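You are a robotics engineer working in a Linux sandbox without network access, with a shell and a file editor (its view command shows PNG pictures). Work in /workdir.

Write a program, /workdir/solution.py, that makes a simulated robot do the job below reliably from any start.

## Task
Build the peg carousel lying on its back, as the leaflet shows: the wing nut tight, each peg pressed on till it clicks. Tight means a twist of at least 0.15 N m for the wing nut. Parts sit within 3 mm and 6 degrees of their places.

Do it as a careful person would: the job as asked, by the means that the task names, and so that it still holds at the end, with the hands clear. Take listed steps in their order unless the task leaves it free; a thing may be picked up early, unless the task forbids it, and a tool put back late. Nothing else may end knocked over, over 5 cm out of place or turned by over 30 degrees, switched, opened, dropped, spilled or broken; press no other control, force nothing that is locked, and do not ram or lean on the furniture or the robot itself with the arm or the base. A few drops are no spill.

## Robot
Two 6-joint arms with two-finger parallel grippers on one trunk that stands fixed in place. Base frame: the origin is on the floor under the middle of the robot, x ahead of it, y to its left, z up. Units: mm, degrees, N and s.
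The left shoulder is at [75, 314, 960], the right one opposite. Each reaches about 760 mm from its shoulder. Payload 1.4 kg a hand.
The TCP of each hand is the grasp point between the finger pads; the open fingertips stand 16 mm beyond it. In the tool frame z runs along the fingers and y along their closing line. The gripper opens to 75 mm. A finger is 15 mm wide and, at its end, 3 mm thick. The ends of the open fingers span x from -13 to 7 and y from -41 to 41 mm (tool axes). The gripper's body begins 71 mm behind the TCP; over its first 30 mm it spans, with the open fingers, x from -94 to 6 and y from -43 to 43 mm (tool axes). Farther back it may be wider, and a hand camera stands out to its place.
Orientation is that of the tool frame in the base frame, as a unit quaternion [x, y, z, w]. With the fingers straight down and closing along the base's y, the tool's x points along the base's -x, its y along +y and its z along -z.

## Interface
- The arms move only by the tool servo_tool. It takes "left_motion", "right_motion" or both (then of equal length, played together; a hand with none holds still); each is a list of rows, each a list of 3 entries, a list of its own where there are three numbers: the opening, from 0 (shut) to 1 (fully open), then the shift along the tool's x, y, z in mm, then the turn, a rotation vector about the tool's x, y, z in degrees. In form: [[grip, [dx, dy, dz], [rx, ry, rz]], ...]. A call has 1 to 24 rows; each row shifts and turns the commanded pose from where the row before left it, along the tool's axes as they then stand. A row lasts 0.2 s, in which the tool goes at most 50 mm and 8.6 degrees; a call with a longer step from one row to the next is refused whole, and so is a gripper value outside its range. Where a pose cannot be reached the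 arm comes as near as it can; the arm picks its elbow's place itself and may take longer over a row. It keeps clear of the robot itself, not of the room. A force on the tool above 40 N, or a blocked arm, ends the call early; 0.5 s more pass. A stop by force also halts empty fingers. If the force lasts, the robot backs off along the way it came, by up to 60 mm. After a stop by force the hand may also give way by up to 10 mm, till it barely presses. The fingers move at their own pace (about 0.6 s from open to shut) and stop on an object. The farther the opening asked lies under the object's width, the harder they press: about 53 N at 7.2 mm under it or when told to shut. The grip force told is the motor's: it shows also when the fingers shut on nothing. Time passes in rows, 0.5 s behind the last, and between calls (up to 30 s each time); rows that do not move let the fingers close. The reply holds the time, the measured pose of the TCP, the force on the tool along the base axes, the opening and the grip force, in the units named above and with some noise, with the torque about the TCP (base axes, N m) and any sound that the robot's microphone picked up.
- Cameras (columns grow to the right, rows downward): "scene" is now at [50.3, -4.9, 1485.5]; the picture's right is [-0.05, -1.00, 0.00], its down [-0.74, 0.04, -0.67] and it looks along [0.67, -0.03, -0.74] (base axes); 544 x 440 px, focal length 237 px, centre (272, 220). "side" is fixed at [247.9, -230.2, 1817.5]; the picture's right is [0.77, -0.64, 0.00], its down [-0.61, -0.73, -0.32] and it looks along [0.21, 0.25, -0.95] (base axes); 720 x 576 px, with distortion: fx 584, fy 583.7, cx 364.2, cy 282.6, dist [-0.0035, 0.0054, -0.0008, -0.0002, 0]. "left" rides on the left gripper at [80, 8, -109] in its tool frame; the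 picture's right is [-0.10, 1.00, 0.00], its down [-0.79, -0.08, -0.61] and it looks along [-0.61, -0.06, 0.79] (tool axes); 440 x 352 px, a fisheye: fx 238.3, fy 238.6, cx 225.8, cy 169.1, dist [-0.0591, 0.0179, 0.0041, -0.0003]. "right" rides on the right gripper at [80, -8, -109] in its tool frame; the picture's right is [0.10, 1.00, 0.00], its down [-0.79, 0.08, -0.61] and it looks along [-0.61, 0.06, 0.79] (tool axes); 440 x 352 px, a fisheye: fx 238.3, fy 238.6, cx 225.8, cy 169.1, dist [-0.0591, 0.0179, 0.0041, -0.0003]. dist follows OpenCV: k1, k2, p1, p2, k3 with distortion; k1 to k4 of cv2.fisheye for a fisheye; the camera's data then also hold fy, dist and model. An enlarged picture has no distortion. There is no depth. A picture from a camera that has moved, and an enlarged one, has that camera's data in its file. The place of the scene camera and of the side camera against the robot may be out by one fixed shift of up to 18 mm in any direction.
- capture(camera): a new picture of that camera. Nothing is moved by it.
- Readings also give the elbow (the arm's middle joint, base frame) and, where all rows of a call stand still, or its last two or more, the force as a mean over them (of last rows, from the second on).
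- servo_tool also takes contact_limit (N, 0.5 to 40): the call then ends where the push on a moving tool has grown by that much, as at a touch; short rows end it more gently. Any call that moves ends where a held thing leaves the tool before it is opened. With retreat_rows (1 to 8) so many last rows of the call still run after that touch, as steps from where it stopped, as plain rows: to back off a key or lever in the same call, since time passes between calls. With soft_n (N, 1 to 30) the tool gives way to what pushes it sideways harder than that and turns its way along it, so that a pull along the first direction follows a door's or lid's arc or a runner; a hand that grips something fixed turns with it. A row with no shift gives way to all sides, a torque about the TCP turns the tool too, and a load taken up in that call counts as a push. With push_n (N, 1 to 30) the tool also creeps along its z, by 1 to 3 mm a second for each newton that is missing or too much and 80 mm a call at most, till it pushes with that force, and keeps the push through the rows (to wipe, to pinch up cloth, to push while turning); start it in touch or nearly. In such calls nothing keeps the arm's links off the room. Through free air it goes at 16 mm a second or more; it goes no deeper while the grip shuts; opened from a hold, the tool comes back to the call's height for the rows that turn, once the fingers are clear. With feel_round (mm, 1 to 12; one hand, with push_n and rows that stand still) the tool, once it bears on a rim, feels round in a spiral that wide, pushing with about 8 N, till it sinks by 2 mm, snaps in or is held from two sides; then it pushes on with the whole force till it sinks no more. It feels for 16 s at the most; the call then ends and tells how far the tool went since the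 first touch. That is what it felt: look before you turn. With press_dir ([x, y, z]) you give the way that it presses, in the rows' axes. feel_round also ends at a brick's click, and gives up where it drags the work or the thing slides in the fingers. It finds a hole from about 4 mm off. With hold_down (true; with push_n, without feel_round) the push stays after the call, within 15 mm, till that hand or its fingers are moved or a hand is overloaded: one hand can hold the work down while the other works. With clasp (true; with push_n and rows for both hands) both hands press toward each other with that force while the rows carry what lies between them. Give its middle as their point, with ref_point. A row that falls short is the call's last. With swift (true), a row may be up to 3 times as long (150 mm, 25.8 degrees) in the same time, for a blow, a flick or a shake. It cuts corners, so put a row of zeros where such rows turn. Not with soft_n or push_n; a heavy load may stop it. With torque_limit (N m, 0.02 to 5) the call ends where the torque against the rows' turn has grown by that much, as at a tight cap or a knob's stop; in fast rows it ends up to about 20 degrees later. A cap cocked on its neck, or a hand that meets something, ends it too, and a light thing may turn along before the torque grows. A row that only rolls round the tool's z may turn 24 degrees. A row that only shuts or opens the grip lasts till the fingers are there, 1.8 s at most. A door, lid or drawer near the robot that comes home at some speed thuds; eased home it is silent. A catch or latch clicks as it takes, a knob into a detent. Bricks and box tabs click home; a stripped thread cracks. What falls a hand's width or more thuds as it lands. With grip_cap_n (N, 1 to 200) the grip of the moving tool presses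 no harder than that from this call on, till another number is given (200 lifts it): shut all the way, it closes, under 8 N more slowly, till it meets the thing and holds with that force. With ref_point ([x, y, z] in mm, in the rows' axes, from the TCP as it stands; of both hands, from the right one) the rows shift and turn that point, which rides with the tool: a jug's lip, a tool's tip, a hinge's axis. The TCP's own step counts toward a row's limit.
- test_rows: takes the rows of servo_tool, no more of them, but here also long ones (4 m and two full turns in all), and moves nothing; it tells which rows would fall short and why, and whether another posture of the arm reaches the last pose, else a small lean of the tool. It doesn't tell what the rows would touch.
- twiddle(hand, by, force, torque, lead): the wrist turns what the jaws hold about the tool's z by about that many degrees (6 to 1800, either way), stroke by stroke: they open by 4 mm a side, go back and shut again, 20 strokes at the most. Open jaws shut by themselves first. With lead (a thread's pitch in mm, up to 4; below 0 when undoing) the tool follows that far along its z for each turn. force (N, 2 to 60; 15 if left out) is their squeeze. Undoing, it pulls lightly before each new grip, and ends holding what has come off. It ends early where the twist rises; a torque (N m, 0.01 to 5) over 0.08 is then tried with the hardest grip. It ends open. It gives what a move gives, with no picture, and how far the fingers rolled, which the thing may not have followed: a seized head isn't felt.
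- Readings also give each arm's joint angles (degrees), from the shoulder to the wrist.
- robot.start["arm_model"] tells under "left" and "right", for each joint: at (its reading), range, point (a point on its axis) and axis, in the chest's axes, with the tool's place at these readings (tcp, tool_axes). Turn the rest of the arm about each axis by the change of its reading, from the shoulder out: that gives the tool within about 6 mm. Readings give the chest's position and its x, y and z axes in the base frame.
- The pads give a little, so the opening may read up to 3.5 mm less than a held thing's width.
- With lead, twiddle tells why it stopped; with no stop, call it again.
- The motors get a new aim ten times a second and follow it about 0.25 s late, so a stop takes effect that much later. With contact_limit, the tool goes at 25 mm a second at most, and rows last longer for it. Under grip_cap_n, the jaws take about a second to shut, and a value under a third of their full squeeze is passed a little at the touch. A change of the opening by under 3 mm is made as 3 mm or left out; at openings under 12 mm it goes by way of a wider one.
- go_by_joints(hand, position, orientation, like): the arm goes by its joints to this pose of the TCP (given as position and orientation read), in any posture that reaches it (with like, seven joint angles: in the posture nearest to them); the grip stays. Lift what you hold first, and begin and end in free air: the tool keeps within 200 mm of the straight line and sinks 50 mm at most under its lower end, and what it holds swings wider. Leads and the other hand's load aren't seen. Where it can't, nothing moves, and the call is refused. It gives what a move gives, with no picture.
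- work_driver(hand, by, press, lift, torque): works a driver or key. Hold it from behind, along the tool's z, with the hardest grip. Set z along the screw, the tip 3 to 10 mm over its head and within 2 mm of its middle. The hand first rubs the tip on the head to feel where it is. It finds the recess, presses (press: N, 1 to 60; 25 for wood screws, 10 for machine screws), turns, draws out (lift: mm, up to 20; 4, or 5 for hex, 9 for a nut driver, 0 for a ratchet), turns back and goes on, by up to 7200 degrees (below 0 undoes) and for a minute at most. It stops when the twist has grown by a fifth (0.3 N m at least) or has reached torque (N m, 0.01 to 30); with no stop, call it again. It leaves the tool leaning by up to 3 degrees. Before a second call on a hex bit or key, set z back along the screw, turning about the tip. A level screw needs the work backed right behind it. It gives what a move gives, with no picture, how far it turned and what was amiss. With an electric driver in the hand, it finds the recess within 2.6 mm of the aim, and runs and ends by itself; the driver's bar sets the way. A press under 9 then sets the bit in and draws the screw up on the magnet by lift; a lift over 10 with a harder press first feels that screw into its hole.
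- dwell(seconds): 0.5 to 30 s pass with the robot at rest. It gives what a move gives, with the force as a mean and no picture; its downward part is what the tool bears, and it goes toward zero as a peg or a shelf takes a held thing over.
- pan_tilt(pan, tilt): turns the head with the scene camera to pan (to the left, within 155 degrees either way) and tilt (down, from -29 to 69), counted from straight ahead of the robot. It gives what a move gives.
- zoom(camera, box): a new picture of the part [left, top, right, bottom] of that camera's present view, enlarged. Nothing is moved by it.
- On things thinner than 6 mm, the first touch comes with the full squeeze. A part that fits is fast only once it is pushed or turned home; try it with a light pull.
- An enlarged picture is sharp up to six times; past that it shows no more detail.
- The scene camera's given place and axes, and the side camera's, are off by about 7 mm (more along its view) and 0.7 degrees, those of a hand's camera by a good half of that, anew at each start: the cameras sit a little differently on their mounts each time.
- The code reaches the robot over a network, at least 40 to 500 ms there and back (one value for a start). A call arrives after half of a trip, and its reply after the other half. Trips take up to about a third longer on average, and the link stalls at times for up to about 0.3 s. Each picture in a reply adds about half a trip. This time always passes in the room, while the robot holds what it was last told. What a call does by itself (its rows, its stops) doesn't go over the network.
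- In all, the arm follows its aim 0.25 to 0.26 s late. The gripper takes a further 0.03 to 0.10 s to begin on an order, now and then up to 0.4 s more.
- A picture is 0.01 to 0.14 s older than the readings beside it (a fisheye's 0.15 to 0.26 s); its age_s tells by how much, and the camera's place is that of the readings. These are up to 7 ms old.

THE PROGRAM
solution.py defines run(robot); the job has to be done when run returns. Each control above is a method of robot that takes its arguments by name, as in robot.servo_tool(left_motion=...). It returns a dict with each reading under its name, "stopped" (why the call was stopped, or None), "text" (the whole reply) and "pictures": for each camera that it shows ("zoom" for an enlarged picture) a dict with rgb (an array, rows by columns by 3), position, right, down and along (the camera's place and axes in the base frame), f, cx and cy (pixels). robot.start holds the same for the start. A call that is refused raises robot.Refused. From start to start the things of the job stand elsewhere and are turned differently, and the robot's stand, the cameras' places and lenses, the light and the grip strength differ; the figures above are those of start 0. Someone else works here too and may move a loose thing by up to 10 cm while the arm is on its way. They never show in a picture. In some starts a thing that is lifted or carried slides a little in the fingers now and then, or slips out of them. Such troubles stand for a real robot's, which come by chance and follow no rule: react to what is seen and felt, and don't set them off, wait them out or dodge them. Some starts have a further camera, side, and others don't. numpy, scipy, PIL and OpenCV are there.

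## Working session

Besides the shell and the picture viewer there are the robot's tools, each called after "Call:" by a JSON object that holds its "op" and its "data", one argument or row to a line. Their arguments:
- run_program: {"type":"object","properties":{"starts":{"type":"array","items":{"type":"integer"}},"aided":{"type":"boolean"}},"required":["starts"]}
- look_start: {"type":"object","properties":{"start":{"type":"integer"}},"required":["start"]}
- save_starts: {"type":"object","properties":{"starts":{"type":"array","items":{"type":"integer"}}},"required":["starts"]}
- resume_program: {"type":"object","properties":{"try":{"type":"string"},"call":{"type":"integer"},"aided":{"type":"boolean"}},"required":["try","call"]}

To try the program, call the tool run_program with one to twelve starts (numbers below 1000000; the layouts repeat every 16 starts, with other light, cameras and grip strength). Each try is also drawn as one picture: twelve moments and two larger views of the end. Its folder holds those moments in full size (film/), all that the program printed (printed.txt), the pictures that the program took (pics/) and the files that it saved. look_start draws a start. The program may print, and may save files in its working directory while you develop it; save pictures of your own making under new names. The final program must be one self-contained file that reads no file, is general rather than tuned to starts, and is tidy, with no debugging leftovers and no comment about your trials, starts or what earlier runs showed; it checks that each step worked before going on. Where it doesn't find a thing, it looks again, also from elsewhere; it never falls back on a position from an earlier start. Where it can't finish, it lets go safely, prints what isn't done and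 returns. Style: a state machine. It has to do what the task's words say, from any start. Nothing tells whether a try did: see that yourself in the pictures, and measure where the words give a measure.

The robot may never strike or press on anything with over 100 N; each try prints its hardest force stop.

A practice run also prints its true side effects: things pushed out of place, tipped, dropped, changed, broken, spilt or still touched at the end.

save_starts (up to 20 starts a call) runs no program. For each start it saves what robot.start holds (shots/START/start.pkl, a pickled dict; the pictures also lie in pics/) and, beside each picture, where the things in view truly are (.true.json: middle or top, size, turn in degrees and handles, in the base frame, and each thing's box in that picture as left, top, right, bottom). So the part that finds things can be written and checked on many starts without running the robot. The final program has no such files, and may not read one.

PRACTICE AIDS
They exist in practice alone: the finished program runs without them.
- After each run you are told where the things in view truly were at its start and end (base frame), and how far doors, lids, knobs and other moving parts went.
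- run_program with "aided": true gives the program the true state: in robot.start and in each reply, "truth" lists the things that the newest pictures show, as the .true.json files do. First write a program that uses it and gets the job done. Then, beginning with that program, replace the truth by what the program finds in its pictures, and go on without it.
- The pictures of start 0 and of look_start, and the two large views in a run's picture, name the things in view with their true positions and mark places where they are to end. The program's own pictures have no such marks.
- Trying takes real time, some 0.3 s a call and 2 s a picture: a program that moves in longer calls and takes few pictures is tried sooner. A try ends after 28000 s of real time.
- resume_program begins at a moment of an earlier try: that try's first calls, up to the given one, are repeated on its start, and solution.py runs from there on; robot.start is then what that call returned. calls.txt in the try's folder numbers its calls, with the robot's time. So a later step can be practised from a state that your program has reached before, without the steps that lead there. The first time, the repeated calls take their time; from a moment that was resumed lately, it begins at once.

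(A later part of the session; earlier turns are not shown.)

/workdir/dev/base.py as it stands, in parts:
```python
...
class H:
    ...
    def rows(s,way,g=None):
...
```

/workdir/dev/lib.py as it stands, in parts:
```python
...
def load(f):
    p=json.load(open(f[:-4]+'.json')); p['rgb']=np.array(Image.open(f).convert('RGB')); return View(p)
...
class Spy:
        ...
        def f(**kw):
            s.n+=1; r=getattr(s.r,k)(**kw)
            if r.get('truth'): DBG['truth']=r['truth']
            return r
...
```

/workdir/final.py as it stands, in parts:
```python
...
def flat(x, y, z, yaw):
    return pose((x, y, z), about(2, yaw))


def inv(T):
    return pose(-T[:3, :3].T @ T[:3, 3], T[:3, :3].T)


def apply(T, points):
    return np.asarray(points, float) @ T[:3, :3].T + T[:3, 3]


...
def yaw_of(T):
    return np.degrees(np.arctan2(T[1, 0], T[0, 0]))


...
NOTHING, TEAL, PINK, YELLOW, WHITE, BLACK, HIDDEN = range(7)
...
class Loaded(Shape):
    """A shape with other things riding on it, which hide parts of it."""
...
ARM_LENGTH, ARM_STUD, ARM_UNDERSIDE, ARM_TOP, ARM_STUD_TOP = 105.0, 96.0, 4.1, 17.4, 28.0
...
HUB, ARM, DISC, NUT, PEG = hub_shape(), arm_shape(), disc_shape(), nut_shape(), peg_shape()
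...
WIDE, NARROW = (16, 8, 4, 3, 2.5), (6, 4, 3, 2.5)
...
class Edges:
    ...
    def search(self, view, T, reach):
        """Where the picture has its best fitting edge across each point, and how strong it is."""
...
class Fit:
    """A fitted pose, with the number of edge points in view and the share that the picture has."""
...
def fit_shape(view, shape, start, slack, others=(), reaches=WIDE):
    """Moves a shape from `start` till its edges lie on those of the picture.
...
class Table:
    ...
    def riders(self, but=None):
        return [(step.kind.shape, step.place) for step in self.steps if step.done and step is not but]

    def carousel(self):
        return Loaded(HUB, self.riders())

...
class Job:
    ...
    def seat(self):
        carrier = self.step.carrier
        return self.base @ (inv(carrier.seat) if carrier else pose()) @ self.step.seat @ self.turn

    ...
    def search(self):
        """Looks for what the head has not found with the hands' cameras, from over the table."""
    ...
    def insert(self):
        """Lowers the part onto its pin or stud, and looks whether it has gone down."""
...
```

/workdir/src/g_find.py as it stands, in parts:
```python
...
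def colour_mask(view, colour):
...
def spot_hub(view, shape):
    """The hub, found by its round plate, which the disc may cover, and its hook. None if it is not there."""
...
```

```bash
cd /workdir && for r in 051_start161 064_start186 051_start154 051_start160 064_start185 064_start190; do echo == $r; grep "twists\|SWING.*z7[67]" runs/$r/log.txt | sed 's/SWING.*| nut/nut/; s/force.*//' | cut -c1-70 | uniq -f1 | awk '/z769/{f=1} f' | head -12 | tr '\n' ';' | cut -c1-600; echo; done
```

```text
== 051_start161
[532] nut -29 z769;[547] twists [ 7. 10.  7.  6. 13.  9.] ;[550] nut 151 z769;[566] twists [ 3.  8. 10.  8. 13. 15.] ;[569] nut -29 z768;[579] twists [10.  8. 13. 15. 21. 33.] ;[582] nut -68 z768;[612] nut -2 z768;[632] nut 25 z768;[688] twists [13. 15. 21. 33. 10.  8.] ;[691] nut -11 z768;[703] twists [33. 10.  8. 14. 29. 35.] ;

== 064_start186
[511] nut -23 z769;[525] twists [ 5. 11.  7.  7.  5.  1.] ;[528] nut 158 z769;[542] twists [ 6.  6.  7.  8. 10. 14.] ;[545] nut -22 z768;[556] twists [ 8. 10. 14. 21. 30. 31.] ;[559] nut -68 z768;[601] nut 25 z768;[718] twists [30. 31.  7.  9. 30. 34.] ;[721] nut -69 z768;[767] nut -68 z768;[802] nut -69 z768;

== 051_start154
[511] nut -21 z769;[525] twists [6. 6. 9. 7. 5. 5.] ;[528] nut 159 z769;[541] twists [ 5. 10.  6.  7. 10. 10.] ;[544] nut -20 z768;[554] twists [ 6.  7. 10. 10. 22. 34.] ;[557] nut -71 z768;[587] nut -7 z768;[609] nut 20 z768;[667] twists [ 7. 10. 10. 22. 34.  8.] ;[670] nut -15 z768;[680] twists [10. 22. 34.  8. 15. 38.] ;

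== 051_start160
[543] nut -120 z769;[559] twists [10. 14.  7. 13.  4.  5.] ;[562] nut 61 z769;[575] twists [5. 9. 7. 7. 3. 3.] ;[578] nut -119 z768;[589] twists [ 3.  3.  9. 10. 24. 38.] ;[592] nut 135 z768;[632] nut -131 z768;[715] twists [10. 24. 38. 15. 23. 33.] ;[718] nut 139 z768;[793] nut 138 z768;[831] nut 139 z768;

== 064_start185
[618] nut 130 z769;[633] twists [4. 9. 7. 8. 6. 2.] ;[636] nut -50 z768;[650] twists [ 9.  8.  9.  8. 17. 33.] ;[653] nut 138 z768;[694] nut -152 z768;[779] twists [ 8. 17. 33. 10. 28. 34.] ;[782] nut 135 z768;[935] nut 136 z768;[957] nut 135 z768;

== 064_start190
[784] nut 129 z769;[798] twists [3. 9. 7. 9. 2. 4.] ;[801] nut -50 z768;[814] twists [ 4.  7.  8.  9. 13. 33.] ;[817] nut 137 z768;[857] nut -155 z768;[941] twists [ 9. 13. 33. 14. 28. 36.] ;[944] nut 137 z768;[986] nut -152 z768;[1045] twists [14. 28. 36. 11. 26. 32.] ;[1048] nut 140 z768;[1093] nut 139 z768;
```

```bash
cd /workdir && cat > /tmp/sw2.py <<'E'
import sys,glob; sys.path.insert(0,'/workdir/dev')
from lib import *
import lib
lib.trace=lambda *a:None
for name in sys.argv[1:]:
    d='/workdir/runs/'+name
    fs=sorted(glob.glob(d+'/pics/*.png'),key=lambda f:int(f.split('/')[-1].split('_')[0]))
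    fs=[f for f in fs if not f.split('/')[-1].startswith('000')]
    calls=[l.split() for l in open(d+'/calls.txt')]; calls=[c for c in calls if c[3] in('zoom','capture')]
    idx=[i for i,f in enumerate(fs) if f.endswith('scene.png')]
    print('==',name,len(calls),len(fs))
    for i in idx:
        v=load(fs[i+5]); 
        table=Table(None)
        m=colour_mask(v,YELLOW).mean()
        if m<0.008: continue
        for s in table.steps[:7]: s.done=True
        hub=spot_hub(v,table.carousel())
        if hub is None: print(calls[i][0],'no hub'); continue
        hub=fit_shape(v,table.carousel(),hub,(4,4,12,1,1,2),reaches=(10,)+NARROW).T
        hub=fit_shape(v,table.carousel(),hub,(4,4,5,1,1,2),reaches=NARROW).T
        pegs=colour_mask(v,PINK).mean()
        sw=[]
        for arm in table.arms:
            others=[(Loaded(HUB,table.riders(arm)),hub)]
            fit=max((fit_shape(v,ARM,hub@arm.seat@flat(0,0,0,s),(0.4,0.5,0.2,0.2,0.2,3),others,NARROW) for s in(-2.5,0,2.5)),key=Fit.merit)
            sw.append(np.degrees(apply(inv(hub@arm.seat)@fit.T,(ARM_STUD,0,0))[1]/ARM_STUD))
        print(calls[i][0],calls[i][1],'hub',hub[:2,3].round(),'%.1f'%yaw_of(hub),np.array(sw),'pink %.3f'%pegs)
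E
python /tmp/sw2.py 079_start228 079_start215 079_start209 079_start211
```

```text
== 079_start228 363 363
25 47.5 hub [630. -24.] -43.6 [ 2.3  4.1  1.9 -5.7  1.8  5.4] pink 0.004
144 238.3 hub [431. -63.] -29.2 [ 5.1 -3.4  0.8 -8.3  7.2 -0.5] pink 0.000
790 1344.5 hub [432. -68.] 84.0 [0.7 1.5 2.5 2.  2.3 0.9] pink 0.000
821 1400.0 hub [431. -71.] 170.7 [0.2 1.1 2.3 2.1 2.  0.7] pink 0.000
930 1593.2 hub [435. -70.] 138.3 [0.1 1.2 2.2 2.  1.8 0.7] pink 0.000
961 1648.5 hub [435. -70.] 138.6 [-0.   1.2  2.3  2.2  1.8  0.5] pink 0.000
1058 1824.1 hub [434. -70.] 138.1 [-0.   0.2 -0.  -1.3 -0.5  0.4] pink 0.000
1089 1880.8 hub [435. -71.] 138.2 [-0.   0.3  0.  -1.2 -0.7  0.2] pink 0.000
1133 1959.9 hub [434. -71.] 137.8 [ 0.   0.2 -0.3 -0.8 -0.   0.9] pink 0.000
1432 2453.6 hub [436. -90.] 36.0 [ 0.6  0.4 -0.3 -0.9  0.7  2.1] pink 0.037
== 079_start215 358 358
7 14.9 hub [ 435. -139.] -161.9 [ 1.2 -8.8  5.5 -3.3  5.6 -3.8] pink 0.001
592 1122.9 hub [ 288. -124.] -136.9 [ 2.5  2.1 -0.5 -1.  -0.1  2.4] pink 0.006
634 1206.8 hub [ 281. -129.] -137.0 [ 2.4  2.  -0.5 -1.  -0.1  2.2] pink 0.009
740 1413.2 hub [ 298. -128.] -174.1 [-0.9 -0.6 -0.9  2.6  2.  -2.4] pink 0.007
781 1492.0 hub [ 289. -134.] -173.7 [ 2.  -2.4 -2.  -1.8  1.9  2.1] pink 0.010
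890 1704.8 hub [ 289. -134.] -174.2 [ 0.3 -2.3 -0.8 -0.6 -0.8  0.6] pink 0.010
931 1779.0 hub [ 303. -123.] 160.6 [ 0.3 -2.2 -0.8 -0.4 -0.5  0.5] pink 0.004
961 1834.5 hub [ 294. -125.] 101.3 [ 0.2 -2.3 -0.7 -0.1 -0.6  0.5] pink 0.006
992 1893.1 hub [ 294. -126.] 101.9 [-0.1 -2.3 -0.5 -0.1 -0.9 -0. ] pink 0.006
1036 1978.0 hub [ 288. -131.] 62.4 [ 0.   0.1 -0.   0.4 -0.6 -0. ] pink 0.009
1358 2502.9 hub [ 335. -130.] 61.6 [-0.2  0.1 -0.1  0.1 -0.6 -0.2] pink 0.033
== 079_start209 248 248
83 160.4 hub [409. -33.] -29.9 [-1.1 -3.8 -4.7 -6.   5.8  1.1] pink 0.000
592 1171.3 hub [410. -33.] -132.4 [ 1.1  2.   1.3  0.3 -0.5 -1.4] pink 0.000
634 1256.7 hub [411. -34.] -132.1 [ 1.1  1.7  0.8 -0.4 -0.9 -1.4] pink 0.000
734 1460.1 hub [414. -34.] 143.9 [-0.5  0.5  0.8  0.1 -0.8 -0.4] pink 0.000
1020 1968.5 hub [411. -42.] 24.3 [-0.2  0.3  0.4 -0.1 -0.8 -0. ] pink 0.037
== 079_start211 259 259
43 80.8 hub [424.  14.] -5.3 [ 5.4 -0.6  1.4 -0.9  2.8  0.9] pink 0.001
567 982.1 hub [418.   6.] 81.1 [0.2 0.3 2.2 2.4 2.4 2.2] pink 0.005
599 1038.2 hub [415.   6.] 85.8 [0.3 0.5 2.3 2.4 2.5 2.2] pink 0.005
712 1249.8 hub [415.   5.] 85.0 [ 0.5  0.4  0.2  0.5 -0.2  0.2] pink 0.005
999 1699.6 hub [418.  11.] -174.8 [ 0.5  0.1  0.1  0.9  0.7 -0.1] pink 0.036
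```

```bash
cd /workdir && sed -i 's/    for i in idx:/    for i in idx[-2:]:/' /tmp/sw2.py && (python /tmp/sw2.py $(ls runs | grep -E "^07[89]_") > /tmp/o1.txt & python /tmp/sw2.py $(ls runs | grep -E "^06[15]_") > /tmp/o2.txt; wait); python - <<'E'
import re,numpy as np
np.set_printoptions(precision=1,suppress=True,linewidth=200)
for f in ('/tmp/o1.txt','/tmp/o2.txt'):
    for blk in open(f).read().split('== ')[1:]:
        L=blk.strip().split('\n'); rows=[re.search(r'\] (\S+) \[(.*)\] pink (\S+)',l) for l in L[1:]]
        if len(rows)<2 or not all(rows) or float(rows[1][3])<0.02: continue
        a,b=(np.array(r[2].split(),float) for r in rows)
        print(L[0].split()[0],'before %.1f end %.1f'%(abs(a).max(),abs(b).max()),'drift',b-a)
E
```

```text
078_start180 before 1.0 end 1.0 drift [-0.4  0.   0.   0.   0.   0.2]
078_start198 before 0.6 end 1.2 drift [0.1 0.4 1.1 0.3 0.7 0.9]
078_start205 before 0.5 end 0.9 drift [ 0.  -0.1  0.   0.4  0.7  0.2]
079_start209 before 0.8 end 0.8 drift [ 0.3 -0.2 -0.4 -0.2  0.   0.4]
079_start210 before 0.5 end 0.7 drift [ 0.  -0.2  0.   0.   0.1  0.4]
079_start211 before 0.5 end 0.9 drift [ 0.  -0.3 -0.1  0.4  0.9 -0.3]
079_start213 before 0.8 end 0.9 drift [-0.1  0.  -0.5 -0.2 -0.2  0.1]
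079_start215 before 0.6 end 0.6 drift [-0.2  0.  -0.1 -0.3  0.  -0.2]
079_start216 before 0.6 end 0.9 drift [-0.3 -0.5  0.7  0.4  0.   0.9]
079_start217 before 0.6 end 0.9 drift [ 0.3  0.7  0.3 -0.2 -0.3  0.6]
079_start218 before 0.8 end 0.8 drift [0.  0.3 0.  0.4 0.5 0. ]
079_start219 before 0.9 end 0.8 drift [ 0.2 -0.4 -0.8 -0.5 -0.4  0.3]
079_start220 before 0.6 end 0.6 drift [-0.1  0.2  0.2  0.1  0.   0.2]
079_start222 before 0.3 end 0.8 drift [ 0.1 -0.8 -0.5 -0.1 -0.5  0.8]
079_start228 before 0.9 end 2.1 drift [ 0.6  0.2  0.  -0.1  0.7  1.2]
061_start185 before 0.9 end 0.9 drift [ 0.3  0.   0.3  0.5 -0.3  0. ]
061_start186 before 1.0 end 0.9 drift [ 0.1  0.1  0.1 -0.1  0.2  0.1]
061_start189 before 0.6 end 0.6 drift [ 0.  -0.6 -0.3  0.   0.2 -0.2]
061_start190 before 1.0 end 1.1 drift [-0.1 -0.3  0.2  0.5  0.6  0.5]
061_start191 before 1.1 end 0.9 drift [ 0.1  0.   0.2 -0.1  0.  -0.3]
061_start192 before 0.5 end 0.7 drift [ 0.2 -0.1  0.2  0.2 -0.3  0. ]
061_start193 before 0.8 end 1.1 drift [ 0.5  0.3 -0.3  0.   0.   0.4]
061_start194 before 0.6 end 0.8 drift [-0.1  0.   0.  -0.3  0.2  0.6]
061_start195 before 1.0 end 1.0 drift [0.1 0.  0.1 0.  0.1 0. ]
061_start196 before 0.9 end 0.7 drift [0.5 0.3 0.1 0.  0.3 0.2]
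061_start197 before 0.5 end 0.6 drift [ 0.   0.   0.2 -0.2 -0.5  0.1]
065_start199 before 0.6 end 0.9 drift [-0.2 -0.1  0.  -0.1  0.1 -0.3]
065_start200 before 0.5 end 0.8 drift [-1.2 -0.5  0.3  0.4  0.7  0.1]
065_start201 before 0.6 end 0.9 drift [ 0.3  0.   0.1 -0.1 -0.2  0. ]
065_start202 before 1.0 end 1.2 drift [ 0.1 -0.2 -0.2 -0.1 -0.9  0.3]
065_start203 before 0.9 end 0.8 drift [ 0.  -0.1  0.1  0.   0.1  0. ]
065_start204 before 0.6 end 1.0 drift [-0.1  0.2 -0.2  0.5  0.5  0.1]
065_start206 before 0.6 end 0.5 drift [ 0.   0.3 -0.3 -0.1  0.3  0.7]
065_start207 before 0.9 end 0.9 drift [ 0.   0.  -0.2  0.1 -0.2 -0.1]
065_start208 before 0.6 end 0.8 drift [-0.2  0.   0.1  0.2  0.  -0.4]
065_start212 before 0.8 end 0.7 drift [ 0.1 -0.1  0.   0.2  0.1  0. ]
065_start214 before 0.6 end 0.7 drift [ 0.3  0.2  0.3 -0.1 -0.1  0.8]
```

```bash
cd /workdir && cmp solution.py final_078.py && echo same && python3 -m py_compile solution.py && echo compiles && wc -l solution.py && grep -nE "open\(|truth|pickle|imwrite|np\.save|np\.load|start [0-9]|trial" solution.py | head; ls runs | tail -3; ls runs/079
```

```text
same
compiles
2080 solution.py
079_start220
079_start222
079_start228ls: cannot access 'runs/079': No such file or directory
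```

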